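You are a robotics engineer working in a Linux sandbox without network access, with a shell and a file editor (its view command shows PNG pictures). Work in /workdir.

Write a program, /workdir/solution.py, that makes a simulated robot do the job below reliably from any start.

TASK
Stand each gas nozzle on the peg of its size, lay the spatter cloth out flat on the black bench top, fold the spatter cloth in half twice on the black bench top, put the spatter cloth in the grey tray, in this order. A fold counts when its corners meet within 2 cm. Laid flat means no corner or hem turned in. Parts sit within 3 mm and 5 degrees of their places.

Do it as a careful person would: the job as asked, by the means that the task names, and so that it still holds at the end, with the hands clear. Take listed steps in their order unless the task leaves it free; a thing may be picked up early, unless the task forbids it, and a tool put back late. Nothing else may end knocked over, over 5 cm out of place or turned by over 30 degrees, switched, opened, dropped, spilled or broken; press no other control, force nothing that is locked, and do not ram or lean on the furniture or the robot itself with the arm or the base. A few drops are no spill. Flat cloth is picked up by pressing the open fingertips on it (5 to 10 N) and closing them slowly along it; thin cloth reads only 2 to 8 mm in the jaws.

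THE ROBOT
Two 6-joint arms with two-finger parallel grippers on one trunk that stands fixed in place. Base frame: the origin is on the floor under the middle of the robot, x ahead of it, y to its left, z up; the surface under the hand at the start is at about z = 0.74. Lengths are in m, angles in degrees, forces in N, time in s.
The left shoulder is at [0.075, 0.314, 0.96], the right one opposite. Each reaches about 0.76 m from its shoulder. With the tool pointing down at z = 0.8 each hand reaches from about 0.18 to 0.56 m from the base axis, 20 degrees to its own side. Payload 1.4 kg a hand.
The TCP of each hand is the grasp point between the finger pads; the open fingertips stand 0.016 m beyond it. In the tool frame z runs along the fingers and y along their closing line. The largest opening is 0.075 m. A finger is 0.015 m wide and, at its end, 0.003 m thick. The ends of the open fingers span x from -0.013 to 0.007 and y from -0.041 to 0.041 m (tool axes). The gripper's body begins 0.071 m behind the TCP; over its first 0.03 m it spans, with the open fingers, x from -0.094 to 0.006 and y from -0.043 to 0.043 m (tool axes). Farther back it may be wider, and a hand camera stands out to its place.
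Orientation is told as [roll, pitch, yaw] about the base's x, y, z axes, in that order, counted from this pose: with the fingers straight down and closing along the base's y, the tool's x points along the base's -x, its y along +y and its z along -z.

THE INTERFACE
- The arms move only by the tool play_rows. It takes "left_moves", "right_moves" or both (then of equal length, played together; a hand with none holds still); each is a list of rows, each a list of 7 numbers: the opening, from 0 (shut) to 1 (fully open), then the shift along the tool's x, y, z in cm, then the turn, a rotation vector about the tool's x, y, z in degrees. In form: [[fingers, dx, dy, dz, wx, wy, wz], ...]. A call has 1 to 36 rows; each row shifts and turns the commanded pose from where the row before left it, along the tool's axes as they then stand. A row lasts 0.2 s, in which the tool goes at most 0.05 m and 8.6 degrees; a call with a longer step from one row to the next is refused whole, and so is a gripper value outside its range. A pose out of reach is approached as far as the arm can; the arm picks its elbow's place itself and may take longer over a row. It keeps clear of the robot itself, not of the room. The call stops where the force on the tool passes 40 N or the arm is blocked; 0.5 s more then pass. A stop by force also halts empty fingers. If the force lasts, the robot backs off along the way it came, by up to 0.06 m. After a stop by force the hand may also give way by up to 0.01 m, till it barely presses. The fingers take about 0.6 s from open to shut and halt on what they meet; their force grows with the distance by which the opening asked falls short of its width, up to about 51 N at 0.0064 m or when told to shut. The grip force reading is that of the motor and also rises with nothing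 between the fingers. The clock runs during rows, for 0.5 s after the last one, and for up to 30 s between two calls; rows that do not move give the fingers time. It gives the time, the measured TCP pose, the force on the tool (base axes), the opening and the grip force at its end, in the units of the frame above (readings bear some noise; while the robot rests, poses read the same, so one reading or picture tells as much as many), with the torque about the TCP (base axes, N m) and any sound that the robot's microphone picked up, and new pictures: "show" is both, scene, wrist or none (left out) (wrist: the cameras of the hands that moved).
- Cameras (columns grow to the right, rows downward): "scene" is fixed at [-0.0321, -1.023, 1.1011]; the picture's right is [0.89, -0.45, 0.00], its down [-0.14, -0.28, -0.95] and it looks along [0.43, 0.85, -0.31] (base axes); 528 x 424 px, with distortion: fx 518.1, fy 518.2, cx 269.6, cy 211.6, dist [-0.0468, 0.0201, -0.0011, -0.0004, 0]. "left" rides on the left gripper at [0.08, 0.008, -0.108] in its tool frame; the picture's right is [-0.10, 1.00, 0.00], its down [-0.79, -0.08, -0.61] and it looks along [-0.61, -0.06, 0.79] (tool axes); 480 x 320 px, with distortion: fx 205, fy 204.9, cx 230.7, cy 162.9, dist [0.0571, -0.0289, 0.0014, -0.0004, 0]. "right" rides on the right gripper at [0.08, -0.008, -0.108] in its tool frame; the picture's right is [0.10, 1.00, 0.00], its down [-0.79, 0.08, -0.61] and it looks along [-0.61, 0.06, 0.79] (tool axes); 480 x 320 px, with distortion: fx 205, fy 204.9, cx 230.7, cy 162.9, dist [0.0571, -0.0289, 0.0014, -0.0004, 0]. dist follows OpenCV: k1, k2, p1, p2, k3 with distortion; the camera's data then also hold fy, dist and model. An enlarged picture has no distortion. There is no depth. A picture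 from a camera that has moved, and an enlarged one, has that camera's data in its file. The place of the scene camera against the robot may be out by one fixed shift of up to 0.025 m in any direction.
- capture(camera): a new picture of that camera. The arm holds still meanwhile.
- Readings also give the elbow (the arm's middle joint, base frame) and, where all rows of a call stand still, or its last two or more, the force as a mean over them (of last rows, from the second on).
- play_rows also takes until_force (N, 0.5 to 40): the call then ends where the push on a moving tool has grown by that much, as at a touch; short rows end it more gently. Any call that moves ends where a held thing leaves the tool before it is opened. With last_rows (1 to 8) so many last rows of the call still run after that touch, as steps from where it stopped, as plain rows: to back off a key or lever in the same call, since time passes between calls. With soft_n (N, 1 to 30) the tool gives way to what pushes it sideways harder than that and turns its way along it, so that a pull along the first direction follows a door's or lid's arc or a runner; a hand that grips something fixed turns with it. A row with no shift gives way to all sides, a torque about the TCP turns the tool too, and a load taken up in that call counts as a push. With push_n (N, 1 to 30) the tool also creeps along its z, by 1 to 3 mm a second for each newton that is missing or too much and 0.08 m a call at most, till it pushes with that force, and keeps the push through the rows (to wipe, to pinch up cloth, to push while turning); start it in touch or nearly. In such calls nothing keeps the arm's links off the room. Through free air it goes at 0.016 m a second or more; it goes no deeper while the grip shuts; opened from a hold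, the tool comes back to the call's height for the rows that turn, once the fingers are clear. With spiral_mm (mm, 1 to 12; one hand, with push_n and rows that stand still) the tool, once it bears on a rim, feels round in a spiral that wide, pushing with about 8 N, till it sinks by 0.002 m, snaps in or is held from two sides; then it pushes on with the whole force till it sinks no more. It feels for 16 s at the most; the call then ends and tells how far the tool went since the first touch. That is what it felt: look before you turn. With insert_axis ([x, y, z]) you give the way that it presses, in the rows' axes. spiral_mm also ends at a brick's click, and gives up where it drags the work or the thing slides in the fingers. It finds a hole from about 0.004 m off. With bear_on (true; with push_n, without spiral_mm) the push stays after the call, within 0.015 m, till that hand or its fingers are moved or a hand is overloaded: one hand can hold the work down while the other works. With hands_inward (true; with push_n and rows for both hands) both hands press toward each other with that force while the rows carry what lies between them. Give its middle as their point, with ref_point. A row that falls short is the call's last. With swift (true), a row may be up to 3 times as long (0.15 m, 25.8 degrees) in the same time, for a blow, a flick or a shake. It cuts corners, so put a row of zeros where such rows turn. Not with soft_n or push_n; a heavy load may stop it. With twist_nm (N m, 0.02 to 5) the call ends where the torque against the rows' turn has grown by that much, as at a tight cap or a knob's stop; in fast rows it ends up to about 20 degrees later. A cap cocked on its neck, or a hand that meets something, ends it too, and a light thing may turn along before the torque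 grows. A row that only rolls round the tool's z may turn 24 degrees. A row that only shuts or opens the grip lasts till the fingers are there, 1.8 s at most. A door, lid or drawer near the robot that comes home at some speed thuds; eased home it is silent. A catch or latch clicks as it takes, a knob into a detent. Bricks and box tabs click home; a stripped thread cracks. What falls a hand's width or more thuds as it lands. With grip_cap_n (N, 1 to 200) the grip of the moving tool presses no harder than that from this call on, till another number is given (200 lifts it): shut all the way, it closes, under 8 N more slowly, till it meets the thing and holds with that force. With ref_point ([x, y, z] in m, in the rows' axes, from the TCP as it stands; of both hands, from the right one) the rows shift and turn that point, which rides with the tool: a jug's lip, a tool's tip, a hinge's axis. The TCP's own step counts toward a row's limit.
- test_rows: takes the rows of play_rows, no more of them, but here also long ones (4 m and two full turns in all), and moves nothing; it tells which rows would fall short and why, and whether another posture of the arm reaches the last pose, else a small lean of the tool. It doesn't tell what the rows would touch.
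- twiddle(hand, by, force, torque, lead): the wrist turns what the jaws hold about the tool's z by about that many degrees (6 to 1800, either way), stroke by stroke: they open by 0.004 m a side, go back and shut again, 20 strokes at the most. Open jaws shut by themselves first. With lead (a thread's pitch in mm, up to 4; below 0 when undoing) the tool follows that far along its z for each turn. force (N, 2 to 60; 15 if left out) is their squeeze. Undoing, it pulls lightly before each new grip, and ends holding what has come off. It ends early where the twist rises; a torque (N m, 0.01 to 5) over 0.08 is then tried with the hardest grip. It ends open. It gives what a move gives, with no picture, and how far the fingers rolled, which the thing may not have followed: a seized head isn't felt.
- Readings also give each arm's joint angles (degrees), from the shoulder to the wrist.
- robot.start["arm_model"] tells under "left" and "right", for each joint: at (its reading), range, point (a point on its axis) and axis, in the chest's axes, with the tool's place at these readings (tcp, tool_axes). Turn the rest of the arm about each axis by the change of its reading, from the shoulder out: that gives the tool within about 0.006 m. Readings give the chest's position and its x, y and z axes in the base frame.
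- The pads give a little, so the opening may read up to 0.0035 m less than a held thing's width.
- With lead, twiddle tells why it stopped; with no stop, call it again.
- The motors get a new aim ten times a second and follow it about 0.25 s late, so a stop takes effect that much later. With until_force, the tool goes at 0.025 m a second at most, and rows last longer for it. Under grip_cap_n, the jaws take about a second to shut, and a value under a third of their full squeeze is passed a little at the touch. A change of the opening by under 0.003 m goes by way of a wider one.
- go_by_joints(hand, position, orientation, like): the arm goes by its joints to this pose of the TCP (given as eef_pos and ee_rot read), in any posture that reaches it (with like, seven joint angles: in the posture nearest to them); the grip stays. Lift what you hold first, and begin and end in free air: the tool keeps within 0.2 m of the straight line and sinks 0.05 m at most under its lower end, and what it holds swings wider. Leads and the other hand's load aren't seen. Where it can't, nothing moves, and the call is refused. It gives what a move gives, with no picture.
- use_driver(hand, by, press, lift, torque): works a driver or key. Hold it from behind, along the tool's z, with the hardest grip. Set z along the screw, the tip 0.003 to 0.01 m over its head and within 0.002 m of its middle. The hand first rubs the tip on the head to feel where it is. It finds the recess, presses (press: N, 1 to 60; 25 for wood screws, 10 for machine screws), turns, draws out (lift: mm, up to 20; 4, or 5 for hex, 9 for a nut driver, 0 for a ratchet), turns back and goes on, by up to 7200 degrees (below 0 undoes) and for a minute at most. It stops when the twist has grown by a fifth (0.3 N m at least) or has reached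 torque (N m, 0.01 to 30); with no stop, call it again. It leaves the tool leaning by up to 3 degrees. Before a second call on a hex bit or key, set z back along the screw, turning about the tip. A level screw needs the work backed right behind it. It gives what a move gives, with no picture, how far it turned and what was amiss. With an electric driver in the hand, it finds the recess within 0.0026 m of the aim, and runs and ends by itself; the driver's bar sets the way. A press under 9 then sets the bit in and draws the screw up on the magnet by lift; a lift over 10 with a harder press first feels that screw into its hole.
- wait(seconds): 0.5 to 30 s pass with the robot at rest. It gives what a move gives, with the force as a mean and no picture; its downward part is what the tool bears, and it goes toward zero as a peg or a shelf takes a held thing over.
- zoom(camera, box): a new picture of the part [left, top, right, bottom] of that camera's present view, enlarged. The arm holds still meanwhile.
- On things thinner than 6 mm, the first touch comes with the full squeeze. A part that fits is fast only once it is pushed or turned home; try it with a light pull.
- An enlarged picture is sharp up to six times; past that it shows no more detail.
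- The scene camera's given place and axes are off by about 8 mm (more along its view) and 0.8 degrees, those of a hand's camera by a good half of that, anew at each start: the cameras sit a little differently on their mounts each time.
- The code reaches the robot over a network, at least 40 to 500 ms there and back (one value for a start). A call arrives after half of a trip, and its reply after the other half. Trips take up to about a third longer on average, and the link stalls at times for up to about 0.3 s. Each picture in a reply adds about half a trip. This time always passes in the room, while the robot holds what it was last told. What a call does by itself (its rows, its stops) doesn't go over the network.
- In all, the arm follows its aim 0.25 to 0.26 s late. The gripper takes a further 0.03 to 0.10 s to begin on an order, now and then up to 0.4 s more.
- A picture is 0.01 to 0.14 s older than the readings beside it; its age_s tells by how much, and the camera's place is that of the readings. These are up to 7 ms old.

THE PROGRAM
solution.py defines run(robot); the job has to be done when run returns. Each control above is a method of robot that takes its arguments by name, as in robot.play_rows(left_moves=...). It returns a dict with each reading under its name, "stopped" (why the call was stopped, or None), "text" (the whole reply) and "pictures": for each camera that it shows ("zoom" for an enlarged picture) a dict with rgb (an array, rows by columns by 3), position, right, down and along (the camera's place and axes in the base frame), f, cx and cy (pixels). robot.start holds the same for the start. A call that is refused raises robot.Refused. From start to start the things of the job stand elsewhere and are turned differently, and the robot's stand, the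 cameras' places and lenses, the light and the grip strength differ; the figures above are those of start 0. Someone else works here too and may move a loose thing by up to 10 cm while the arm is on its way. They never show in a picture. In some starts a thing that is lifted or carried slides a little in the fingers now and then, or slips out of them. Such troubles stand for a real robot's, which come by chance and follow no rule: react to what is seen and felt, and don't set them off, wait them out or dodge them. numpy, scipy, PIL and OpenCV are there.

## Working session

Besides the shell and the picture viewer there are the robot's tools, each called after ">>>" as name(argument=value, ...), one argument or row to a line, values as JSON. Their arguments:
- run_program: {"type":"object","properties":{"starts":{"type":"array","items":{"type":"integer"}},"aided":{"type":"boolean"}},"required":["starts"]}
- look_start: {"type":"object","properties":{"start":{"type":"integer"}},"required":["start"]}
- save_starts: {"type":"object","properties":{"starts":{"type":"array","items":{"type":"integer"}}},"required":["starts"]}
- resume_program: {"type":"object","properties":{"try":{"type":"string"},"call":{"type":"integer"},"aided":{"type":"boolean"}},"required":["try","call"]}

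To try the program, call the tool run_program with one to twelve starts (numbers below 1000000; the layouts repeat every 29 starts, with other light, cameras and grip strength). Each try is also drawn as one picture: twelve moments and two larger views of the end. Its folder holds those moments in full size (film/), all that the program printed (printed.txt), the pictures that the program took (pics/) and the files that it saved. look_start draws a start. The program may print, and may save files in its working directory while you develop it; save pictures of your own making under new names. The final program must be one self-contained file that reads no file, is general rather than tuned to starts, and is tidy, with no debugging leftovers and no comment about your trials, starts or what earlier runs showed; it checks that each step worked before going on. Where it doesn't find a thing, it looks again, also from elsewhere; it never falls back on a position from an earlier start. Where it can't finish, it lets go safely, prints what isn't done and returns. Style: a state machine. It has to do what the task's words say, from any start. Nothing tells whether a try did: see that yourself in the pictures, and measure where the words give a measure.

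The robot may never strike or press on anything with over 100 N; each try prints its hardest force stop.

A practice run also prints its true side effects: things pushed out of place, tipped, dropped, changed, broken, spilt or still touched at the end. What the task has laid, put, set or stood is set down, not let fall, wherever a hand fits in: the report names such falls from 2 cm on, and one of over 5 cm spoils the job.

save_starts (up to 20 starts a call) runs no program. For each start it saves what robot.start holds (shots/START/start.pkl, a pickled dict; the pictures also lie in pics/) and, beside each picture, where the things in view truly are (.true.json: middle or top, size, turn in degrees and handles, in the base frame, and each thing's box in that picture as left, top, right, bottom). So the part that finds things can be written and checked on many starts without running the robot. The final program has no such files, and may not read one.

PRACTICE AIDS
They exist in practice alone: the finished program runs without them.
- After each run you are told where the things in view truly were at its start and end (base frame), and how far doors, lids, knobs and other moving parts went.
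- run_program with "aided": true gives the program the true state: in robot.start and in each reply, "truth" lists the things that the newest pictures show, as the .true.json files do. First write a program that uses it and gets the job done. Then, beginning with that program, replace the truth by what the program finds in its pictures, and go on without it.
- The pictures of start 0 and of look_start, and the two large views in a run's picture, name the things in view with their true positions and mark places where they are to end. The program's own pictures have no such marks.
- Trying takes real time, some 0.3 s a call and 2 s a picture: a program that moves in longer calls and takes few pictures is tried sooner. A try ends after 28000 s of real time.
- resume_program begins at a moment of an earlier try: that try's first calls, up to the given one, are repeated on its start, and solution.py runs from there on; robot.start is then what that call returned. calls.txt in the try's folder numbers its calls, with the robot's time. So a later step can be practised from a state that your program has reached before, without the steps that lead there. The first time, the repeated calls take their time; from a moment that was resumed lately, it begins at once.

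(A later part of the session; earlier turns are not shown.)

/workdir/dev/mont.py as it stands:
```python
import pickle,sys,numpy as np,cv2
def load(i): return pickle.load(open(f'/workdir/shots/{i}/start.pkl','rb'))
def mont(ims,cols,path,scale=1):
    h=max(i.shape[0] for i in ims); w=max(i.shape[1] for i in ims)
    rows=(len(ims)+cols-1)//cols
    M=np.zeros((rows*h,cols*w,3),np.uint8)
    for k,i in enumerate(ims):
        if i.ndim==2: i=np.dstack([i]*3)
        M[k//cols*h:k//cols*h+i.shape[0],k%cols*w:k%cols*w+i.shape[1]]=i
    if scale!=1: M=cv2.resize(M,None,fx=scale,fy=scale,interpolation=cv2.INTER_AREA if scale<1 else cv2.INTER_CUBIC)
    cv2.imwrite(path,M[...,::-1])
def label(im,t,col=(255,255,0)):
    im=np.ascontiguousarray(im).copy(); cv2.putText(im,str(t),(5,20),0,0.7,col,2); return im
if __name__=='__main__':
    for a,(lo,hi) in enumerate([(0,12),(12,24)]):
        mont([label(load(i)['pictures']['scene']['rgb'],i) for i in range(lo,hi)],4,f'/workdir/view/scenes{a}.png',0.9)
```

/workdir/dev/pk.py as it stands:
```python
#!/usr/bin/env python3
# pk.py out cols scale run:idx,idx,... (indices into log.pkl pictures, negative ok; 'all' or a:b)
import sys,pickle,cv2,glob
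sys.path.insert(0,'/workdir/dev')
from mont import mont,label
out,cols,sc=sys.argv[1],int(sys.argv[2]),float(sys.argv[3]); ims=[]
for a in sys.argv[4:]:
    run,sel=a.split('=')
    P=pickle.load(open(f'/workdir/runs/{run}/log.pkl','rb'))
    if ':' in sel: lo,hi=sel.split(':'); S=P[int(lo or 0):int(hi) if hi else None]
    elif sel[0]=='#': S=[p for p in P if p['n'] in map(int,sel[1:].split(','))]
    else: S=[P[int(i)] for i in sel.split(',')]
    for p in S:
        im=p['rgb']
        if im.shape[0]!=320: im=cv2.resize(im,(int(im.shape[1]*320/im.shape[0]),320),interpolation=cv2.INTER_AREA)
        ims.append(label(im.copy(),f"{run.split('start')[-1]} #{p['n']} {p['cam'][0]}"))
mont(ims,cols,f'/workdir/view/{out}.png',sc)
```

```bash
cd /workdir; python dev/pk.py a 6 .53 068_start2=-6: 068_start5=-6: 068_start9=-6: 068_start17=-6: 068_start10=#174,175,187,188,191,192,196,197,202,211,215,232 ; python dev/pk.py b 6 .53 068_start1=-14: ; for k in 2 5 17; do grep -E "play_rows" runs/068_start$k/log.txt | tail -9 | cut -c1-330; echo; done
```

```text
#203 t=340.7 play_rows {'left_moves': 3, 'right_moves': 3} | l [0.2611, -0.0399, 0.7609] [2.3, -23.8, -92.0] F[-0.6, 3.9, 8.9] w0.0548 0.0 | r [0.2442, -0.1588, 0.7561] [-0.1, -26.9, 88.7] F[-0.1, -2.5, 6.2] w0.0549 0.0
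#204 t=342.2 play_rows {'left_moves': 3, 'right_moves': 3} | l [0.2611, -0.0399, 0.7609] [2.3, -23.8, -92.1] F[-0.8, 5.2, 8.6] w0.0548 0.1 | r [0.2441, -0.159, 0.756] [-0.2, -26.8, 88.6] F[1.0, -4.1, 10.8] w0.0548 0.1
#205 t=343.5 play_rows {'left_moves': 3, 'right_moves': 3} | l [0.261, -0.04, 0.7612] [2.3, -23.8, -92.1] F[-0.1, 3.8, 8.8] w0.0548 0.1 | r [0.2441, -0.1591, 0.7559] [-0.2, -26.8, 88.6] F[-0.9, -2.8, 11.2] w0.0549 0.1
#206 t=344.9 play_rows {'left_moves': 3, 'right_moves': 3} | l [0.261, -0.04, 0.7612] [2.3, -23.8, -92.1] F[-0.6, 3.8, 8.4] w0.0548 0.0 | r [0.2442, -0.159, 0.756] [-0.2, -26.7, 88.6] F[-2.5, -3.8, 9.5] w0.055 0.1
#207 t=346.2 play_rows {'left_moves': 3, 'right_moves': 3} | l [0.261, -0.04, 0.7611] [2.3, -23.8, -92.1] F[-0.4, 4.5, 7.4] w0.0548 0.1 | r [0.2442, -0.159, 0.756] [-0.1, -26.7, 88.6] F[-2.2, -3.7, 9.0] w0.0549 0.1
#208 t=349.9 play_rows {'left_moves': 15, 'right_moves': 15} | l [0.2843, -0.0425, 0.7616] [2.0, -24.6, -92.0] F[-3.0, 6.5, 6.8] w0.0019 22.5 | r [0.2685, -0.1597, 0.7574] [0.4, -27.4, 88.2] F[-2.2, -4.0, 8.0] w0.0027 8.9
#209 t=351.2 play_rows {'left_moves': 3, 'right_moves': 3} | l [0.2905, -0.0438, 0.7635] [3.0, -25.3, -92.2] F[0.1, 6.4, -1.7] w0.0019 23.3 | r [0.2753, -0.1577, 0.759] [-0.9, -27.6, 88.7] F[-0.8, -7.0, 3.1] w0.0025 8.8
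#210 t=352.7 play_rows {'left_moves': 4, 'right_moves': 4} | l [0.2895, -0.0435, 0.8005] [-0.4, -25.7, -91.4] F[-0.2, 7.3, -3.2] w0.0019 22.8 | r [0.276, -0.1615, 0.8007] [0.6, -24.9, 88.0] F[1.3, -7.3, 0.5] w0.0027 8.5
#211 t=357.3 play_rows {'left_moves': 19, 'right_moves': 19} | l [0.3597, -0.0321, 0.9196] [1.0, -24.4, -89.9] F[0.9, 5.8, -2.6] w0.0019 22.9 | r [0.3497, -0.151, 0.9152] [-0.6, -27.3, 89.2] F[-2.1, -6.2, 3.2] w0.0027 8.6

#174 t=228.8 play_rows {'left_moves': 1, 'right_moves': 1} | l [0.3132, 0.0407, 0.7678] [1.8, -23.0, -89.5] F[-0.7, 0.7, -0.8] w0.0551 0.2 | r [0.3047, -0.0908, 0.7708] [-2.5, -25.4, 92.4] F[0.7, 1.0, 1.0] w0.0547 0.0
#175 t=231.7 play_rows {'left_moves': 12, 'right_moves': 12} | l [0.3134, 0.0413, 0.757] [1.8, -22.7, -89.6] F[-0.9, 1.7, 9.7] w0.0547 0.0 | r [0.3022, -0.0919, 0.7582] [-2.3, -25.0, 92.1] F[0.8, 0.2, 9.9] w0.0547 0.1
#176 t=232.9 play_rows {'left_moves': 3, 'right_moves': 3} | l [0.3136, 0.0412, 0.7569] [2.0, -22.7, -89.7] F[-1.4, 0.5, 12.7] w0.0547 0.1 | r [0.3028, -0.0927, 0.7579] [-1.9, -24.9, 92.0] F[-0.6, -0.8, 10.8] w0.0547 0.1
#177 t=234.0 play_rows {'left_moves': 3, 'right_moves': 3} | l [0.3139, 0.0397, 0.7569] [2.7, -23.2, -90.1] F[-0.2, 1.6, 8.3] w0.0547 0.0 | r [0.3028, -0.0927, 0.7579] [-1.9, -24.9, 91.9] F[-0.9, -0.3, 10.4] w0.0547 0.0
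#178 t=237.6 play_rows {'left_moves': 15, 'right_moves': 15} | l [0.3358, 0.035, 0.7578] [1.8, -24.1, -90.0] F[-2.3, -0.8, 6.8] w0.0019 15.7 | r [0.3222, -0.0895, 0.759] [0.0, -25.7, 91.2] F[-2.9, -1.3, 11.5] w0.003 19.6
#179 t=238.7 play_rows {'left_moves': 3, 'right_moves': 3} | l [0.3439, 0.0329, 0.7603] [3.8, -24.5, -90.7] F[-1.6, 0.2, 1.0] w0.0019 15.3 | r [0.3281, -0.0863, 0.7608] [-1.3, -26.4, 92.1] F[-0.3, -0.3, 2.1] w0.0027 19.0
#180 t=240.1 play_rows {'left_moves': 4, 'right_moves': 4} | l [0.3468, 0.0332, 0.8] [0.3, -22.5, -89.1] F[-0.6, 0.7, -0.7] w0.0019 15.2 | r [0.3268, -0.0899, 0.7974] [0.0, -24.3, 91.1] F[-0.2, -0.2, -0.9] w0.0027 18.8
#181 t=244.6 play_rows {'left_moves': 20, 'right_moves': 20} | l [0.412, 0.0363, 0.9153] [0.4, -23.2, -88.7] F[-2.3, 2.6, -0.1] w0.0019 15.0 | r [0.3942, -0.0886, 0.9127] [-0.2, -24.3, 91.2] F[-2.8, -1.0, -1.5] w0.0027 18.3
#186 t=247.9 play_rows {'left_moves': 11, 'right_moves': 11} | l [0.5075, 0.0038, 0.8488] [-2.5, -23.5, -76.1] F[2.0, 0.1, 1.1] w0.0019 15.9 | r [0.5412, -0.1103, 0.8492] [1.9, -24.5, 102.4] F[0.0, -0.5, -0.7] w0.0027 19.2

#167 t=284.4 play_rows {'left_moves': 3, 'right_moves': 3} | l [0.2496, -0.1301, 0.764] [2.4, -26.8, -88.6] F[-1.0, 1.6, 8.3] w0.0547 0.0 | r [0.251, -0.251, 0.7564] [-0.8, -24.4, 92.4] F[-1.7, 0.6, 9.5] w0.0548 0.3
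#168 t=285.8 play_rows {'left_moves': 3, 'right_moves': 3} | l [0.2496, -0.1301, 0.764] [2.4, -26.7, -88.6] F[-1.1, 2.6, 8.5] w0.0547 0.1 | r [0.2512, -0.2513, 0.7564] [-0.8, -24.4, 92.5] F[-0.2, 0.7, 10.3] w0.0548 0.1
#169 t=289.6 play_rows {'left_moves': 15, 'right_moves': 15} | l [0.2702, -0.1334, 0.7646] [1.0, -28.2, -88.2] F[-2.8, 2.5, 7.4] w0.0032 22.9 | r [0.2717, -0.2486, 0.757] [0.3, -24.9, 91.7] F[-2.0, -1.4, 12.5] w0.0043 8.9
#170 t=291.5 play_rows {'left_moves': 3, 'right_moves': 3} | l [0.2747, -0.1355, 0.7679] [1.6, -28.3, -88.6] F[-2.3, 5.0, 1.3] w0.0032 23.6 | r [0.2778, -0.2473, 0.7582] [-0.8, -25.4, 92.0] F[1.2, -2.2, 2.5] w0.0021 52.0
#171 t=293.1 play_rows {'left_moves': 4, 'right_moves': 4} | l [0.2748, -0.1368, 0.8069] [0.2, -27.3, -88.5] F[-0.1, 6.1, 0.6] w0.0032 23.4 | r [0.2776, -0.2536, 0.799] [0.1, -23.1, 91.0] F[2.6, -8.5, -2.2] w0.002 51.9
#172 t=297.8 play_rows {'left_moves': 19, 'right_moves': 19} | l [0.3415, -0.1234, 0.9202] [0.2, -25.9, -87.4] F[-3.2, 9.1, 1.4] w0.0032 22.8 | r [0.3475, -0.2401, 0.9105] [-0.7, -24.8, 92.4] F[-0.8, -6.9, -1.6] w0.002 52.2
#177 t=301.8 play_rows {'left_moves': 9, 'right_moves': 9} | l [0.4102, -0.1508, 0.8933] [0.0, -27.7, -82.6] F[0.3, 3.1, 0.4] w0.0032 23.1 | r [0.4224, -0.2642, 0.8838] [2.1, -23.9, 96.6] F[-0.7, -3.7, 0.7] w0.002 51.2 {'left hand out of reach, approached as far as the arm can': "row 6 (row 6: the arm can't take that pose from t
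#178 t=302.8 play_rows {'left_moves': 4, 'right_moves': 4} | l [0.4151, -0.1495, 0.8855] [0.1, -27.7, -82.4] F[0.1, 5.4, 0.6] w0.0032 23.1 | r [0.4276, -0.2627, 0.8757] [3.2, -24.1, 96.6] F[-4.5, -4.3, -0.1] w0.002 51.7 {'left hand out of reach, approached as far as the arm can': "row 1 (row 1: the arm can't take that pose from 
#179 t=303.8 play_rows {'left_moves': 3, 'right_moves': 3} | l [0.4172, -0.1482, 0.8764] [-0.3, -27.2, -82.5] F[0.6, 3.9, 1.3] w0.0032 22.8 | r [0.4333, -0.2606, 0.8666] [3.9, -24.0, 95.9] F[-3.5, -2.4, 1.2] w0.002 52.4 {'left hand out of reach, approached as far as the arm can': "row 1 (row 1: the arm can't take that pose from 
```

View /workdir/view/a.png

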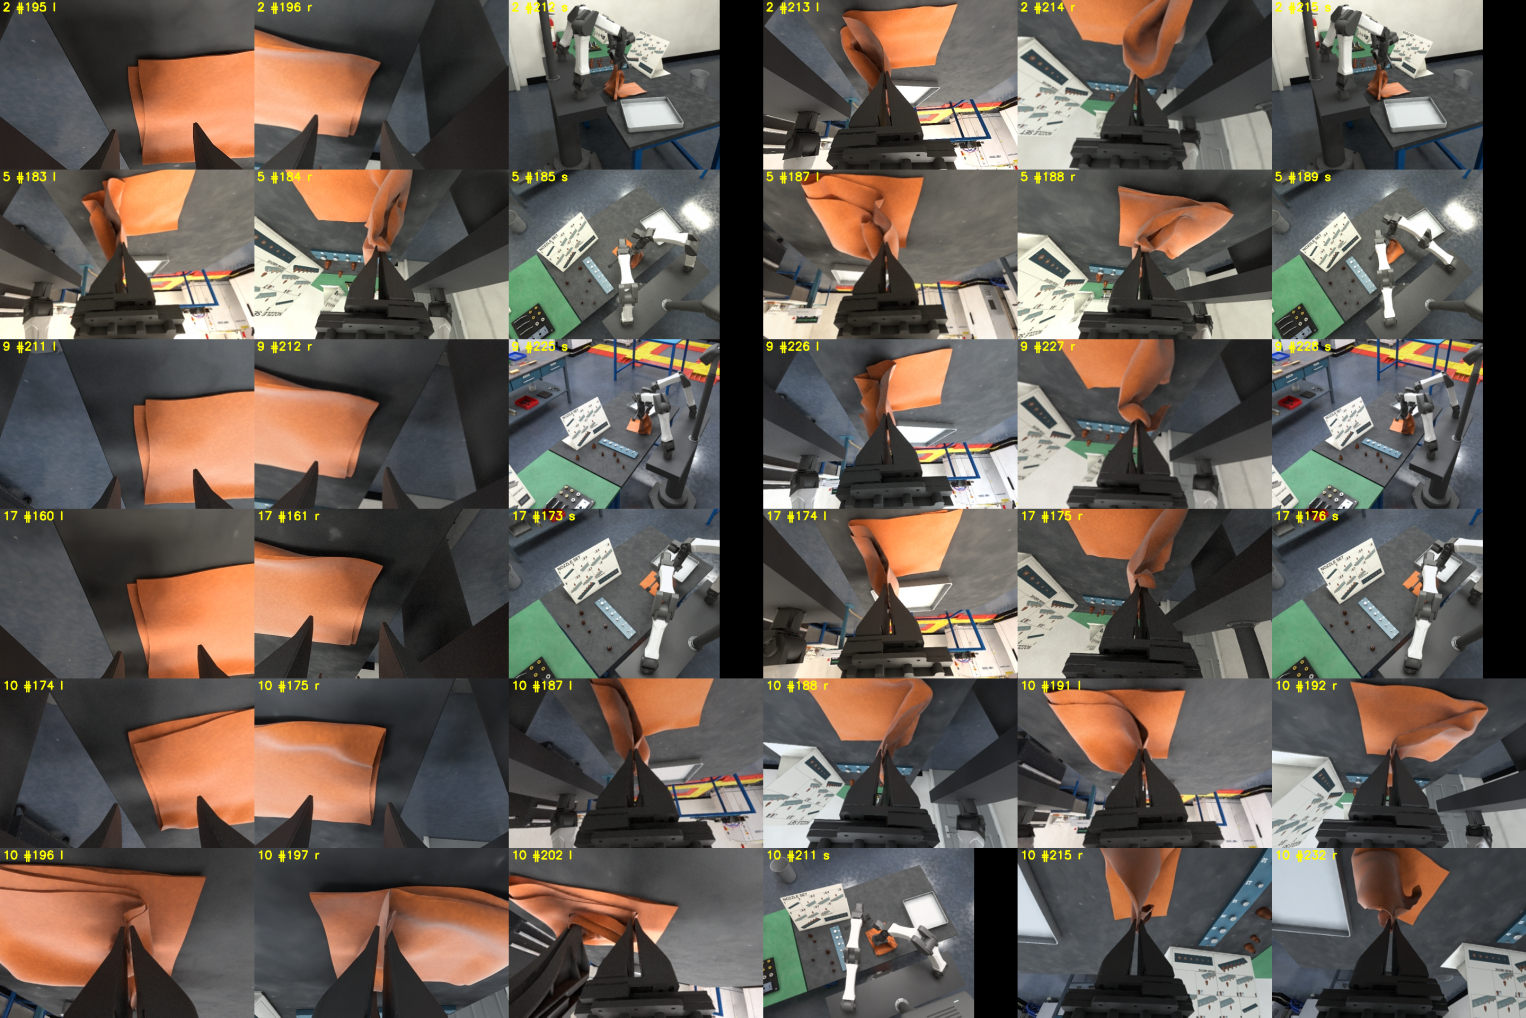

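```bash
cd /workdir; for r in $(ls runs | awk -F_ '$1>=40 && $1<=66'); do echo "== $r: $(cat runs/$r/printed.txt | grep -v '^real' | tr '\n' '|' | cut -c1-520)"; done | tail -42
```

```text
== 042_start26: 25 t3 a6 e[-0.1,-0.0,-1.5] T([-0.2,1.5,15.8],2) pt1 z-0.3 Tz3.8 c29|#56 TROUBLE the 25 mm nozzle is not seen on its peg|22 t0 a4 e[-0.3,-0.2,-6.9] T([0.8,-0.0,9.1],0) z0.5 Tz3.1 c23|19 t9 a4 e[0.3,0.2,-2.3] T([1.8,0.4,14.5],2) pt1 z0.5 Tz3.5 c23|16 t1 a4 e[-0.5,-0.3,-6.1] T([0.8,0.9,8.8],2) z2.9 Tz3.8 c19|13 t2 a3 e[-0.6,-0.6,-7.6] T([0.8,-0.6,7.2],2) z3.5 Tz3.2 c17|10 t2 a6 e[0.2,-0.2,3.2] T([3.8,0.9,17.5],2) pt15 z4.4 Tz3.5 c62|
== 042_start6: 25 t23 a2 e[1.2,0.8,2.3] T([-2.2,8.4,21.8],3) pt2 z-0.9 Tz3.8 c27|22 t9 a7 e[-0.4,0.7,-0.9] T([-0.2,5.4,14.1],1) pt1 z2.0 Tz3.1 c27|#110 TROUBLE the 19 mm nozzle has slipped out|16 t3 a4 e[1.6,0.3,2.8] T([0.8,2.5,18.8],3) pt6 z2.2 Tz3.8 c38|13 t36 a4 e[0.3,0.1,-7.8] T([-1.2,3.6,10.2],1) z0.2 Tz3.2 c18|10 t1 a5 e[-0.1,0.2,2.4] T([0.8,3.7,17.5],1) pt17 z3.3 Tz3.5 c68|
== 043_start1: variant 0.033 0|#17 pinch [('l', 1.4)]|#26 pinch [('r', 2.9)]|#35 laid sides [420, 351, 415, 349] c0 [215, 231, 2] 0.92 32|#55 pinch [('l', 2.2), ('r', 2.2)]|#63 laid sides [418, 310, 436, 348] c0 [246, 244, 5] 0.96 18|  mid err [[2, -25], [4, 8]]|#79 pinch [('l', 2.5), ('r', 2.5)]|#86 f1 gaps [-9, 10] [-4, 9] 0.53 18|  seen [444, 175, 450, 176]|variant 0.3 0.06|  corner missing 0|  mid2 err [-118, -11] yaw -1.1|#100 pinch [('l', 2.2)]|#102 f2 hang max 162 0-1 [35, 158] 3-2 [7, 42] 0-3 [-47, 75] 1-2 [-75, -41] 0.14
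== 043_start10: variant 0.055 1|#17 pinch [('l', 2.3)]|#27 pinch [('r', 2.3)]|#36 laid sides [429, 352, 428, 355] c0 [266, 155, 1] 0.98 17|#59 pinch [('l', 2.3), ('r', 2.3)]|#67 laid sides [412, 337, 440, 350] c0 [286, 156, 1] 0.97 17|  mid err [[-6, -18], [-6, 28]]|#94 pinch [('l', 2.7), ('r', 2.7)]|#101 f1 gaps [-6, 8] [-56, 48] 0.52 19|  seen [440, 180, 453, 180]|variant 0.7 0.06|#109 TROUBLE the hands do not get to their places|
== 043_start14: variant 0.033 0|#17 pinch [('l', 1.7)]|#34 pinch [('r', 2.3)]|#43 laid sides [416, 342, 434, 353] c0 [227, 211, 3] 0.97 15|#63 pinch [('l', 2.3), ('r', 2.3)]|#71 laid sides [417, 349, 437, 350] c0 [237, 224, 8] 0.99 15|  mid err [[-13, -22], [-8, 11]]|#90 pinch [('l', 2.3), ('r', 2.3)]|#97 f1 gaps [-10, 12] [-24, 49] 0.53 18|  seen [441, 180, 445, 169]|variant 0.5 0.06|  corner missing 0|  mid2 err [-94, -17] yaw 2.1|#112 pinch [('r', 2.0)]|#114 f2 hang max 209 0-1 [-3, 209] 3-2 [1, 31] 0-3 [-53, 140] 1-2 [-49, -38
== 043_start16: variant 0.055 0|#17 pinch [('l', 2.6)]|#31 pinch [('r', 2.3)]|#40 laid sides [368, 313, 437, 352] c0 [273, 214, 1] 0.92 24|#63 pinch [('l', 2.3), ('r', 2.0)]|#71 laid sides [279, 269, 429, 341] c0 [300, 191, 1] 0.82 31|#84 TROUBLE a corner of the cloth is not where it was|
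== 043_start21: variant 0.055 0|#17 pinch [('l', 3.4)]|#28 pinch [('r', 1.7)]|#31 TROUBLE a move was stopped: stopped in row 2 (right hand): the held thing left the tool; the commanded pose is now the measured one|
== 043_start24: variant 0.055 0|#22 pinch [('l', 2.2)]|#31 pinch [('r', 2.7)]|#40 laid sides [387, 321, 401, 289] c0 [270, 180, 1] 0.97 20|#65 pinch [('l', 2.4), ('r', 2.4)]|#73 laid sides [318, 278, 387, 291] c0 [294, 173, 1] 0.88 33|#86 TROUBLE a corner of the cloth is not where it was|
== 043_start3: variant 0.055 1|#17 pinch [('l', 1.9)]|#28 pinch [('r', 2.2)]|#38 laid sides [342, 319, 411, 347] c0 [238, 240, 1] 0.94 31|#62 pinch [('l', 2.2), ('r', 2.2)]|#70 laid sides [332, 203, 375, 353] c0 [290, 268, 1] 0.88 35|#85 pinch [('l', 2.9), ('r', 0.0)]|#95 pinch [('r', 1.3)]|#103 laid sides [315, 164, 379, 348] c0 [297, 246, 1] 0.86 33|  corner missing right 0|  mid err [[-5, -23], [-33, -57]]|#120 pinch [('l', 2.2), ('r', 2.7)]|#127 f1 gaps [4, -2] [-15, -28] 0.51 33|  seen [426, 145, 419, 155]|variant 0.5 0.05| 
== 043_start5: variant 0.055 1|#17 pinch [('l', 3.0)]|#27 pinch [('r', 2.3)]|#36 laid sides [412, 346, 395, 348] c0 [263, 176, 1] 0.89 26|#59 pinch [('l', 2.3), ('r', 2.3)]|#67 laid sides [439, 346, 424, 349] c0 [286, 185, 1] 0.99 17|  mid err [[3, -27], [-8, 9]]|#93 pinch [('l', 2.7), ('r', 2.7)]|#100 f1 gaps [-19, 5] [-36, 15] 0.53 22|  seen [444, 136, 456, 170]|variant 0.5 0.07|#108 TROUBLE the hands do not get to their places|
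== 044_start1: #38 [1.8][2.2] hang[314,247] dx[-8,17] t49 laid[-39,-13,-1,2] nosmooth [-39,-13,-1,2] 20|#94 [1.8,0.0][2.2] hang[315,261] dx[12,-2] t49 laid[-27,-15,-15,0] [-1,0,-17,6] 25|#121 T the cloth has slipped out|#148 T a corner of the cloth is not where it was|#167 TROUBLE the left hand does not reach the cloth|
== 044_start10: #65 [2.0][0.0][0.0][2.0] hang[296,269] dx[50,65] t61 laid[-15,-6,-1,-11] nosmooth [-15,-6,-1,-11] 15|#106 [2.0,2.0] hang[317,219] dx[28,152] t60 laid[-16,-15,-1,1] [-2,-8,-1,4] 8|#153 f1 [2.0,2.3] dz [-26,-4] [22,6][-3,5] z [4,1,2,3]|#179 p2 ['[2.0,2.0]']|#179 TROUBLE the fingers get no hold on the doubled cloth|
== 044_start14: #43 [2.2][2.0] hang[294,236] dx[52,43] t50 laid[-17,-38,-2,-13] nosmooth [-17,-38,-2,-13] 28|#82 [1.8,2.2] hang[320,233] dx[48,71] t50 laid[-20,-56,-2,-3] [-3,-38,-3,3] 24|#129 [1.8,1.9] hang[317,200] dx[52,27] t50 laid[-24,-44,-2,-4] [-3,-25,-4,3] 19|#173 [1.9,1.9] hang[297,231] dx[59,3] t49 laid[-32,-80,-18,-2] [-5,-63,-17,0] 27|#210 f1 [1.8,2.0] dz [-1,52] [-12,-20][-80,58] z [1,3,3,1]|#245 p2 ['[2.2,2.2]']|#246 f2 hangz [36,38,58,87] [20, 46] max 153 0-1[47,82] 3-2[28,74] 0-3[-93,20] 1-2[-112,12] z[4,1,1,1]|sli
== 044_start16: #38 [1.7][2.3] hang[297,229] dx[46,22] t60 laid[-32,-38,-5,2] [-10,-26,-5,4] 20|#100 [7.9,0.0][2.0] hang[315,261] dx[28,56] t60 laid[-30,-28,-6,3] [-7,-15,-4,5] 19|#135 [1.7,2.0] hang[302,225] dx[45,7] t60 laid[-21,-21,-4,-3] [-6,-7,-3,2] 19|#185 f1 [1.7,2.0] dz [2,-32] [-9,20][30,29] z [9,1,1,1]|#218 p2 ['[2.3,2.6]']|#219 f2 hangz [14,6,40,127] [25, 45] max 160 0-1[-7,76] 3-2[42,23] 0-3[-132,91] 1-2[-83,38] z[8,1,1,1]|#228 TROUBLE the hands do not get to their places|
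== 044_start2: #33 T the cloth has slipped out|#57 T the right hand does not reach the cloth|#70 T the right hand does not reach the cloth|#83 T the right hand does not reach the cloth|#96 TROUBLE the left hand does not reach the cloth|
== 044_start21: #40 [2.3][2.5] hang[262,89] dx[17,27] t60 laid[-49,-99,-184,-48] nosmooth [-49,-99,-184,-48] 35|#52 T the cloth shows no corner|#62 T the cloth shows no corner|#72 T the cloth shows no corner|#85 TROUBLE an edge of the cloth is not where it was|
== 044_start24: #42 [2.6][1.9] hang[292,234] dx[23,23] t61 laid[-11,-26,-1,-6] [1,-9,-1,3] 12|#90 f1 [1.9,2.7] dz [0,2] [-13,12][-6,8] z [1,1,3,1]|#117 p2 ['[2.0,1.9]']|#117 TROUBLE the fingers get no hold on the doubled cloth|
== 044_start3: #59 T the fingers get no hold on the cloth|#109 T the fingers get no hold on the cloth|#163 T the fingers get no hold on the cloth|#222 [1.8,0.0][0.0][1.9] hang[315,231] dx[55,28] t60 laid[-39,-17,-1,2] [-11,-14,-3,2] 17|#252 TROUBLE the hands do not reach far enough|
== 044_start5: #53 [2.3][0.0][1.9] hang[292,227] dx[31,69] t60 laid[-13,-15,1,-3] nosmooth [-13,-15,1,-3] 11|#93 [2.3,1.9] hang[290,228] dx[37,-6] t60 laid[-32,-48,0,-3] [-3,-22,-1,6] 19|#151 [8.7,0.0][1.9] hang[297,232] dx[42,27] t60 laid[-35,-35,1,0] [-10,-21,-1,5] 16|#195 [2.7,2.3] hang[298,267] dx[56,-5] t58 laid[-35,-20,1,-2] [-1,-7,-3,4] 14|#243 f1 [2.3,1.5] dz [-30,5] [18,7][-11,5] z [9,1,1,5]|#290 p2 ['[2.3,2.3]']|#291 f2 hangz [15,5,86,90] [19, 50] max 164 0-1[10,82] 3-2[-34,65] 0-3[-85,44] 1-2[-129,27] z[29,1,1,1]|slid 
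== 044_start9: #41 [2.4][2.0] hang[290,272] dx[66,3] t60 laid[-52,-35,-10,-23] nosmooth [-52,-35,-10,-23] 16|#82 [2.4,2.4] hang[314,266] dx[40,59] t59 laid[-54,-45,-19,2] [-37,-33,-14,1] 18|#115 T a corner of the cloth is not where it was|#143 T a corner of the cloth is not where it was|#173 TROUBLE the fingers get no hold on the cloth|
== 045_start24: start [-13,12][-6,8] [[451, 219, 741], [459, -222, 741], [465, -230, 743], [464, 207, 741]]|mid [368, -17] 0.22938953083610159 [442, 173, 448, 156]|#23 pinch [('r', 11.1)]|[[84, 212], [92, -182], [99, -187], [96, 196]]|hang [[29, 132, -208], [-11, -119, -206], [102, -1, -185], [92, 36, -181]]|held max 215 0-1[-34,199] 3-2[-17,18] 0-3[-149,118] 1-2[-132,-63] z[1,1,1,1]|f2 max 216 0-1[-35,199] 3-2[-16,17] 0-3[-151,120] 1-2[-132,-62] z[1,1,1,1]|
== 046_start24: #22 turned [-13,-11][-11,-5] [268, 77, 741] [708, 38, 743]|#65 f2 [2.9,2.0] imb [51,21] hangz [8,8,42,39] max 184 0-1[-18,66] 3-2[-5,14] 0-3[24,-113] 1-2[37,-165] z[1,5,3,3]|#104 tray [7.1] max 349 0-1[70,148] 3-2[-103,61] 0-3[239,-157] 1-2[66,-244] z[15,5,2,3]|
== 047_start24: 0.075 8 0 far [True, False] [443, 294]|#13 pinch [('l', 12.1), ('r', 6.3)]|   [11.9, 6.1] [-6,15][-4,4]|  smoothed [-8,13][-4,6]|0.075 20 0 far [False, True] [296, 434]|#40 pinch [('l', 9.4), ('r', 3.7)]|   [8.8, 3.7] [-29,22][-7,0]|  smoothed [-29,22][-8,2]|0.075 20 30 far [True, False] [449, 300]|#75 pinch [('l', 3.1), ('r', 0.0)]|   [3.1, 0.0] [-18,56][-5,8]|  smoothed [-29,41][-4,12]|0.05 20 0 far [False, True] [354, 467]|#103 pinch [('l', 1.9), ('r', 2.0)]|   [1.9, 2.0] [-33,46][-5,13]|  smoothed [-33,42][-4,1
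== 048_start24: #22 turned [-13,-12][-10,-6] [264, 68, 741] [714, 57, 743]|#78 f2 ['[11.7]', '[3.6]'] imb [None,12] hangz [5,37,36,16] max 104 0-1[19,-23] 3-2[0,-26] 0-3[31,-73] 1-2[12,-76] z[1,11,1,2]|#102 tray [10.7] max 302 0-1[-190,192] 3-2[-249,149] 0-3[56,18] 1-2[-3,-25] z[15,5,5,20]|
== 049_start24: variant (0.045, 0, 0.5)|#19 pinch [('r', 6.1)]|gripped [-13,12][-2,11]|held max 279 0-1[-53,274] 3-2[0,48] 0-3[-13,7] 1-2[40,-219] z[1,1,47,1]|f2 max 279 0-1[-54,274] 3-2[3,27] 0-3[-13,7] 1-2[44,-240] z[1,1,4,1] 36|  seen [320, 204, 314, 164]|#51 pinch [('r', 2.0)]|#63 pinch [('r', 3.6)]|#75 pinch [('r', 3.1)]|#77 TROUBLE the fingers get no hold on the folded cloth|
== 050_start24: variant (0.055, 0, 0.5)|#15 pinch [('l', 5.4)]|gripped [-13,0][-7,7]|[[469, 192, 751], [461, -206, 741], [467, -214, 743], [405, 42, 781]]|held max 245 0-1[57,232] 3-2[-53,108] 0-3[104,132] 1-2[-6,8] z[1,1,3,7]|f2 max 245 0-1[57,232] 3-2[-53,105] 0-3[104,135] 1-2[-6,8] z[1,1,3,5] 38|
== 051_start24: variant (0.055, 0.13, 0.5)|#16 pinch [('l', 2.0)]|#33 pinch [('l', 1.9)]|#50 pinch [('l', 0.0)]|#52 TROUBLE no hold|
== 052_start24: [[451, 219, 741], [459, -222, 741], [465, -230, 743], [464, 207, 741]]|right 0.045 0.033 0.002 8|  w44.9 F7.1 M-0.07 z-2.9 r2.3|  w35.0 F7.4 M0.10 z-3.0 r2.4|  w19.0 F0.8 M-0.01 z-0.4 r3.6|  w9.5 F1.1 M-0.02 z-0.5 r3.4|  w2.2 F1.4 M0.01 z-0.2 r3.6 |  w2.2 F-1.1 M-0.04 z55.5 r3.9 [1,2,75,1]|left 0.045 0.033 0.002 8|  w44.7 F9.0 M0.06 z-1.3 r-2.9|  w35.0 F10.3 M-0.20 z-1.4 r-3.1|  w19.4 F10.0 M-0.06 z-1.4 r-4.1|  w10.9 F10.6 M-0.04 z-1.1 r-4.1|  w2.4 F10.4 M-0.03 z-0.8 r-3.9 |  w2.2 F0.0 M0.05 z35.6 r-4.4 [1,1,4,38]|
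== 053_start24: left 0.05 0.055 0.001 9|  w49.6 F8.1 M0.05 z-1.5 r-1.2|  w35.0 F9.3 M-0.10 z-1.2 r-1.4 d4|  w19.7 F9.5 M-0.18 z-1.3 r-1.3 d8|  w3.6 F9.5 M-0.08 z-1.0 r-0.1 d15 |  w3.2 F-1.1 M0.02 z42.5 r-0.7 [43,1,3,72]|right 0.06 0.054 0.002 9|  w59.8 F8.4 M-0.06 z-3.5 r1.2|  w41.8 F9.4 M0.24 z-3.3 r1.3 d5|  w24.1 F8.9 M0.11 z-2.8 r0.5 d12|  w3.9 F9.8 M0.05 z-1.5 r-0.0 d23 |  w2.6 F-0.9 M-0.02 z38.0 r0.3 [1,37,46,4]|
== 054_start24: variant (0, 0.18, 0, 0.055)|#18 pinch [('r', 3.7)]|depth 45|up [1,50,69,1]|drawn [453, 136, 741] [365, 88]|#33 TROUBLE the hands do not get to their places|
== 055_start24: variant (0, 0.07, 0.08, 0.055)|#18 pinch [('r', 4.4)]|depth 46|up [1,49,69,1]|drawn [462, 124, 741] [374, 75]|held max 105 0-1[59,84] 3-2[20,48] 0-3[-14,13] 1-2[-53,-23] z[1,25,35,1]|f2 max 117 0-1[67,96] 3-2[14,73] 0-3[-14,13] 1-2[-67,-10] z[1,5,8,1] 44|
== 056_start24: variant (0, 0.18, 0, 0.055)|#17 pinch [('r', 3.1)]|depth 46|up [1,51,73,1]|drawn [460, 125, 741] [372, 76]|held max 92 0-1[40,82] 3-2[29,57] 0-3[-14,15] 1-2[-25,-10] z[1,8,42,1]|f2 max 136 0-1[30,76] 3-2[38,-71] 0-3[-15,13] 1-2[-7,-134] z[1,25,1,1] 41|
== 057_start24: #22 turned [-14,-11][-10,-5] [[265, 84, 741], [701, 39, 741], [711, 44, 743], [279, 95, 741]]|variant (0.05, 0.02, 30)|#47 pinch [('l', 2.6), ('r', 4.4)]|depth [50, 44] [27, 22]|#48 up [42,1,3,77]|drawn [515, 89, 741] [525, 97, 743]|#62 TROUBLE the hands do not get to their places|
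== 058_start24: #22 turned [5,-109][116,-11] [[378, -26, 828], [659, -111, 741], [543, -100, 743], [373, 83, 741]]|variant (0.055, 0.044, 0.02, 15)|#23 TROUBLE a move was stopped: stopped in row 3 (left hand): the arm was blocked (arm near the other arm); the commanded pose is now the measured one|
== 059_start24: variant (0.055, 0.044, 0.02, 15)|pressed [(9.4, 0.04), (10.1, -0.1)]|#22 pinch [('l', 3.1), ('r', 8.3)]|depth [43, 41] [26, 24]|#23 up [41,1,3,76] 43|drawn [517, 75, 741] [527, 81, 743] [None, None]|#35 held max 61 0-1[-29,-6] 3-2[-31,-15] 0-3[-8,3] 1-2[-10,-6] z[19,1,3,53] [[481, 56], [471, -56]] 0|f2 max 81 0-1[-47,-3] 3-2[19,12] 0-3[-77,-22] 1-2[-11,-7] z[15,1,3,1] 36|
== 060_start24: variant (0.055, 0.008, 10, 0.075, 0)|held max 100 0-1[-44,-7] 3-2[-49,-16] 0-3[-5,2] 1-2[-10,-7] z[54,1,3,89]|open max 78 0-1[-65,-16] 3-2[-69,-14] 0-3[-6,-8] 1-2[-10,-6] z[8,1,3,32]|f2 max 85 0-1[-40,-57] 3-2[31,-78] 0-3[-81,15] 1-2[-10,-6] z[29,1,3,18] 141|
== 061_start24: variant (0.035, 0.004, 0, 0.06, 0.02)|held max 85 0-1[-38,-6] 3-2[-48,-14] 0-3[0,2] 1-2[-10,-6] z[37,1,3,72]|open max 85 0-1[-75,1] 3-2[-57,-43] 0-3[-28,38] 1-2[-10,-6] z[8,1,3,21]|f2 max 85 0-1[-74,-3] 3-2[-55,-44] 0-3[-29,35] 1-2[-10,-6] z[8,1,3,24] 49|
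== 062_start24: variant (0.115, 0.56, 0.25)|#6 TROUBLE the hands do not get to their places|
== 063_start24: variant (0.115, 0.56, 0.25)|#6 TROUBLE the hands do not get to their places|
== 064_start24: variant (0.115, 0.56, 0.25)|#16 pinch [('l', 11.6)]|#30 pinch [('r', 3.4)]|#30 held [None, 0.008624056424860266]|up [431,651,656,466] [53,33,46,76] [1,2,3,1]|a [442,609,614,481] [48,8,21,65] [1,1,2,1]|b [371,523,526,404] [42,29,45,67] [1,2,2,1]|c [310,465,465,339] [45,38,57,73] [1,2,3,1]|down [309,463,462,339] [46,34,59,75] [1,1,1,1]|max 154 0-1[-154,12] 3-2[-123,16] 0-3[-30,-29] 1-2[1,-25] z[1,1,1,1]|end [309,462,461,339] [46,33,59,75] [1,1,1,1]|f2 max 154 0-1[-153,13] 3-2[-122,16] 0-3[-30,-29] 1-2[1,-26] z[1,1,1,
== 065_start24: variant (0.215, 0.5, 0.26)|up [399,579,585,433] [31,21,35,57] [1,1,1,1]|a [494,526,533,505] [-14,-13,39,27] [1,15,36,21]|b [488,509,490,462] [-17,-18,52,47] [1,1,4,1]|c [490,506,492,466] [-20,-17,44,43] [1,14,1,1]|down [495,488,472,462] [-24,1,68,45] [1,10,1,1]|max 95 0-1[7,-25] 3-2[-10,-23] 0-3[33,-69] 1-2[16,-67] z[1,10,1,1]|end [495,488,474,464] [-24,0,68,44] [1,10,1,1]|f2 max 94 0-1[7,-24] 3-2[-10,-24] 0-3[31,-68] 1-2[14,-68] z[1,10,1,1] 44|
== 066_start24: variant (0.008, 0.014, 0)|held max 70 0-1[-40,-9] 3-2[-45,-18] 0-3[-5,3] 1-2[-10,-6] z[19,1,3,54]|pinned 15.1 [-3, -5, 3] max 70 0-1[-38,-10] 3-2[-43,-20] 0-3[-5,3] 1-2[-10,-7] z[19,1,3,54]|0.02 8.2 20 max 68 0-1[-24,-16] 3-2[-27,-29] 0-3[-7,6] 1-2[-10,-7] z[19,1,3,58]|0.04 8.2 13 max 51 0-1[-17,-10] 3-2[-9,-22] 0-3[-18,5] 1-2[-10,-7] z[16,1,3,48]|0.07 8.3 10 max 46 0-1[-17,-6] 3-2[-4,-18] 0-3[-24,6] 1-2[-11,-6] z[17,1,3,45]|f2 max 36 0-1[11,10] 3-2[14,19] 0-3[-12,-17] 1-2[-9,-8] z[17,1,2,4] 33|
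```

View /workdir/view/b.png

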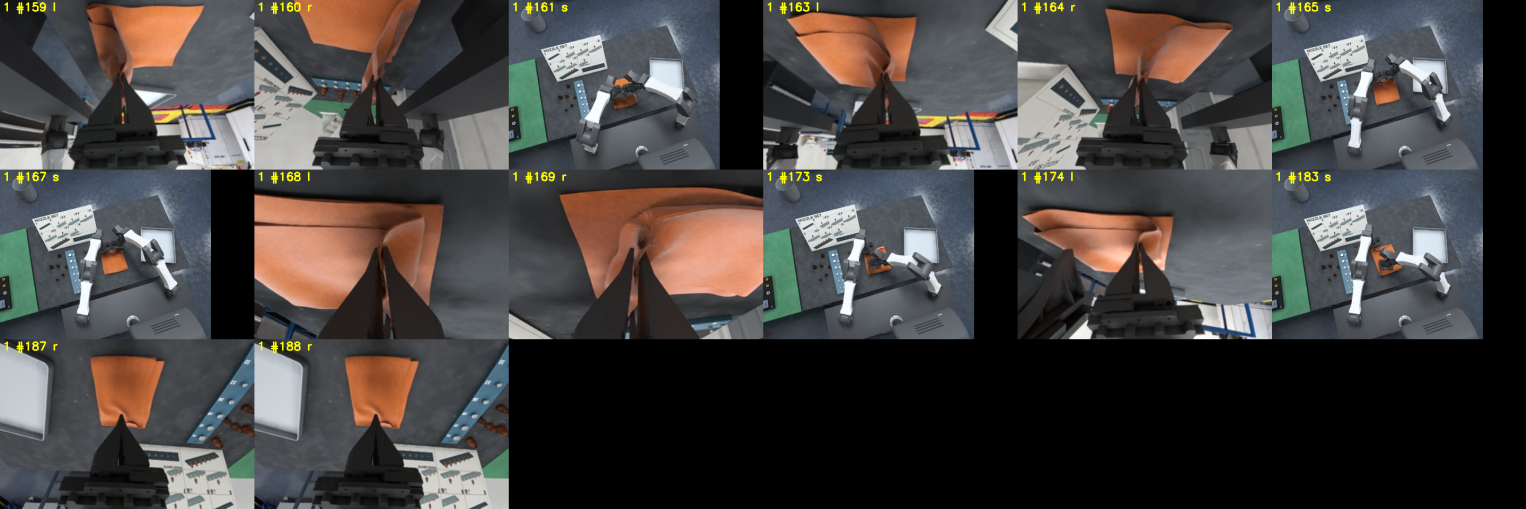

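```bash
cd /workdir; for k in 1 10; do awk '/ turned \[/{p=1} p' runs/068_start$k/log.txt | grep -v "capture\|zoom" | cut -c1-250 | sed 's/play_rows //; s/_moves//g' | sed -n '/far \[/,/ f2 max/p' | cut -c1-230; echo; done
```

```text
  far [[530, 67], [533, -122]] [505, 72, 741] [517, 76, 743]
#162 t=287.0 {'left': 10, 'right': 10} | l [0.4749, 0.0514, 0.8457] [-3.2, -23.3, -91.8] F[-2.9, 2.2, -1.2] w0.0032 6.2 | r [0.4705, -0.0653, 0.8512] [2.2, -25.7, 92.1] F[0.4, -0.3, 0.7] w0.0047 35.3
#165 far sides [107, 13, 120, 13] c0 [469, 65, 102] 0.24 114
   corners [[469, 65, 842], [505, 72, 741], [517, 76, 743], [472, 63, 854]]
  far [[523, 65], [515, -103]] [505, 72, 741] [517, 76, 743]
#166 t=290.8 {'left': 6, 'right': 6} | l [0.4849, 0.0482, 0.7769] [-10.8, -23.6, -93.3] F[0.8, 2.0, -1.4] w0.0032 6.5 | r [0.4765, -0.0656, 0.7795] [10.1, -25.3, 84.8] F[-4.4, -2.7, 1.3] w0.0047 35.1
#167 held sides [42, 13, 54, 12] c0 [480, 63, 33] 0.24 44
   corners [[480, 63, 773], [505, 72, 741], [517, 76, 744], [484, 61, 784]]
#169 held [3.2,4.7] [[46,26],[48,29]]
max 54 0-1[-25,-9] 3-2[-33,-15] 0-3[-4,2] 1-2[-12,-4] z[33,1,4,44]
#170 t=294.5 {'right': 4} | r [0.4765, -0.067, 0.78] [10.1, -25.1, 84.8] F[-1.3, -1.5, 0.6] w0.0223 0.2
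#171 t=298.0 {'right': 13} | r [0.5235, -0.0633, 0.8622] [0.0, -26.0, 88.8] F[-2.2, -1.3, -0.6] w0.0223 0.1
#172 t=301.8 {'right': 15} | r [0.3679, 0.038, 0.7913] [-2.6, -36.7, 90.5] F[0.9, 0.2, 2.1] w0.0 35.7
#173 pin sides [44, 13, 57, 12] c0 [478, 58, 33] 0.24 44
   corners [[478, 58, 773], [505, 72, 741], [517, 76, 744], [482, 56, 784]]
  pin max 57 0-1[-27,-14] 3-2[-35,-20] 0-3[-4,2] 1-2[-12,-4] z[33,1,4,44] 0.0
#175 t=305.3 {'right': 7} | r [0.359, 0.0285, 0.7603] [-0.1, -34.5, 88.3] F[-2.3, -4.1, 14.4] w0.0 36.0
#176 t=306.6 {'left': 2} | l [0.4795, 0.0463, 0.7638] [-0.8, -24.7, -97.4] F[0.6, -0.3, 0.3] w0.0032 6.7
#177 t=312.9 {'left': 3} | l [0.4786, 0.0464, 0.7639] [-1.0, -24.7, -97.4] F[0.6, -0.4, 0.0] w0.0086 0.1
#178 t=314.9 {'left': 6} | l [0.509, 0.0461, 0.7766] [0.1, -23.9, -97.6] F[-2.4, 0.5, 1.1] w0.0083 0.1
#179 t=317.0 {'left': 6} | l [0.5402, 0.0478, 0.7701] [-0.1, -23.6, -97.0] F[-1.9, -0.6, 0.3] w0.0083 0.6
#180 t=318.5 {'left': 7} | l [0.5412, 0.0508, 0.757] [-2.5, -22.9, -96.1] F[2.1, -1.1, -1.2] w0.0083 0.5 {'left hand out of reach, approached as far as the arm can': "row 3 (row 3: the arm can't take that pose from this posture; s
#181 t=320.1 {'left': 5} | l [0.5406, 0.0517, 0.7875] [-2.0, -23.0, -96.3] F[-0.3, 1.0, -1.3] w0.0083 0.0 {'left hand out of reach, approached as far as the arm can': "row 3 (row 3: the arm can't take that pose from this posture; 
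#182 t=322.0 {'right': 5} | r [0.3416, 0.0093, 0.8023] [5.2, -27.9, 85.3] F[0.7, -0.2, -0.6] w0.0 35.7
#183 f2 max 55 0-1 [41, -8] 3-2 [44, 0] 0-3 [-14, -14] 1-2 [-11, -6] 0.28 26

  far [[561, 71], [578, -131]] [557, 56, 741] [559, 60, 747]
#190 t=316.8 {'left': 9, 'right': 9} | l [0.5009, 0.0392, 0.8482] [-2.3, -23.8, -83.4] F[-6.1, 2.3, -1.0] w0.0035 40.8 | r [0.516, -0.0899, 0.8458] [4.2, -23.0, 95.0] F[-0.7, -0.3, 0.5] w0.0047 32.8
#193 far sides [109, 7, 109, 14] c0 [498, 50, 93] 0.25 110
   corners [[498, 50, 833], [557, 56, 741], [559, 60, 747], [499, 36, 835]]
  far [[558, 56], [573, -134]] [557, 56, 741] [559, 60, 747]
#194 t=320.5 {'left': 6, 'right': 6} | l [0.5195, 0.0288, 0.7785] [-9.6, -23.5, -80.5] F[0.3, -1.1, -1.3] w0.0035 39.8 | r [0.5161, -0.1086, 0.7661] [13.2, -21.5, 92.0] F[1.8, 0.3, -1.1] w0.0047 32.7 {'right hand out of reach, a
#195 held sides [50, 6, 59, 13] c0 [515, 40, 22] 0.25 56
   corners [[515, 40, 762], [557, 56, 741], [559, 61, 743], [516, 27, 765]]
#197 held [3.9,4.7] [[48,32],[48,28]]
max 59 0-1[-42,-16] 3-2[-43,-34] 0-3[-1,13] 1-2[-2,-5] z[22,1,3,25]
#198 t=323.9 {'right': 4} | r [0.5247, -0.1051, 0.7837] [10.6, -22.6, 92.9] F[-1.2, -0.5, 0.5] w0.0222 0.1
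#199 t=325.0 {'right': 13} | r [0.5266, -0.1048, 0.7852] [10.2, -22.7, 93.0] F[0.5, 0.1, 0.9] w0.0222 0.0 {'right hand out of reach, approached as far as the arm can': 'row 1 (row 1: joint 4 at its end (1 is at the shoulder); shor
#200 t=328.7 {'right': 14} | r [0.4163, -0.0115, 0.7723] [-1.0, -33.0, 96.8] F[1.2, -0.8, 0.8] w0.0047 10.4
#201 pin sides [52, 6, 56, 14] c0 [501, 38, 20] 0.26 43
   corners [[501, 38, 760], [549, 36, 741], [551, 41, 743], [502, 24, 763]]
  pin max 56 0-1[-48,2] 3-2[-49,-17] 0-3[-1,14] 1-2[-2,-5] z[20,1,3,23] 0.0047
#203 t=332.0 {'right': 7} | r [0.4149, -0.0132, 0.7559] [-0.8, -32.8, 96.0] F[-1.1, -3.6, 14.7] w0.0047 9.8
#204 t=333.2 {'left': 2} | l [0.5094, 0.0309, 0.7652] [-2.5, -23.4, -83.3] F[0.8, -1.2, 0.6] w0.0035 39.8
#205 t=335.1 {'left': 3} | l [0.522, 0.0293, 0.7652] [1.0, -23.9, -84.2] F[1.5, -0.3, -1.2] w0.0074 0.3
#206 t=337.0 {'left': 5} | l [0.5525, 0.0288, 0.7844] [3.1, -24.7, -85.1] F[-3.1, 1.0, -0.6] w0.0074 0.1
#207 t=338.4 {'left': 5} | l [0.5639, 0.032, 0.7789] [2.1, -23.9, -85.0] F[-0.5, 0.5, 0.1] w0.0074 0.1 {'left hand out of reach, approached as far as the arm can': "row 3 (row 3: the arm can't take that pose from this posture; sho
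#208 t=339.5 {'left': 9} | l [0.564, 0.0325, 0.7786] [2.1, -23.9, -84.9] F[0.3, -0.5, 1.2] w0.0074 0.1 {'left hand out of reach, approached as far as the arm can': "row 1 (row 1: the arm can't take that pose from this posture; sho
#209 t=340.7 {'left': 5} | l [0.5582, 0.0359, 0.7831] [0.8, -23.1, -84.3] F[-0.7, 0.2, -0.4] w0.0074 0.1 {'left hand out of reach, approached as far as the arm can': "row 2 (row 2: the arm can't take that pose from this posture; s
#210 t=342.6 {'right': 5} | r [0.3854, -0.0314, 0.7946] [9.2, -26.5, 91.3] F[0.7, 0.1, -1.4] w0.0043 8.7
#211 f2 max 28 0-1 [-25, 2] 3-2 [-20, -18] 0-3 [-7, 15] 1-2 [-2, -5] 0.26 54
```

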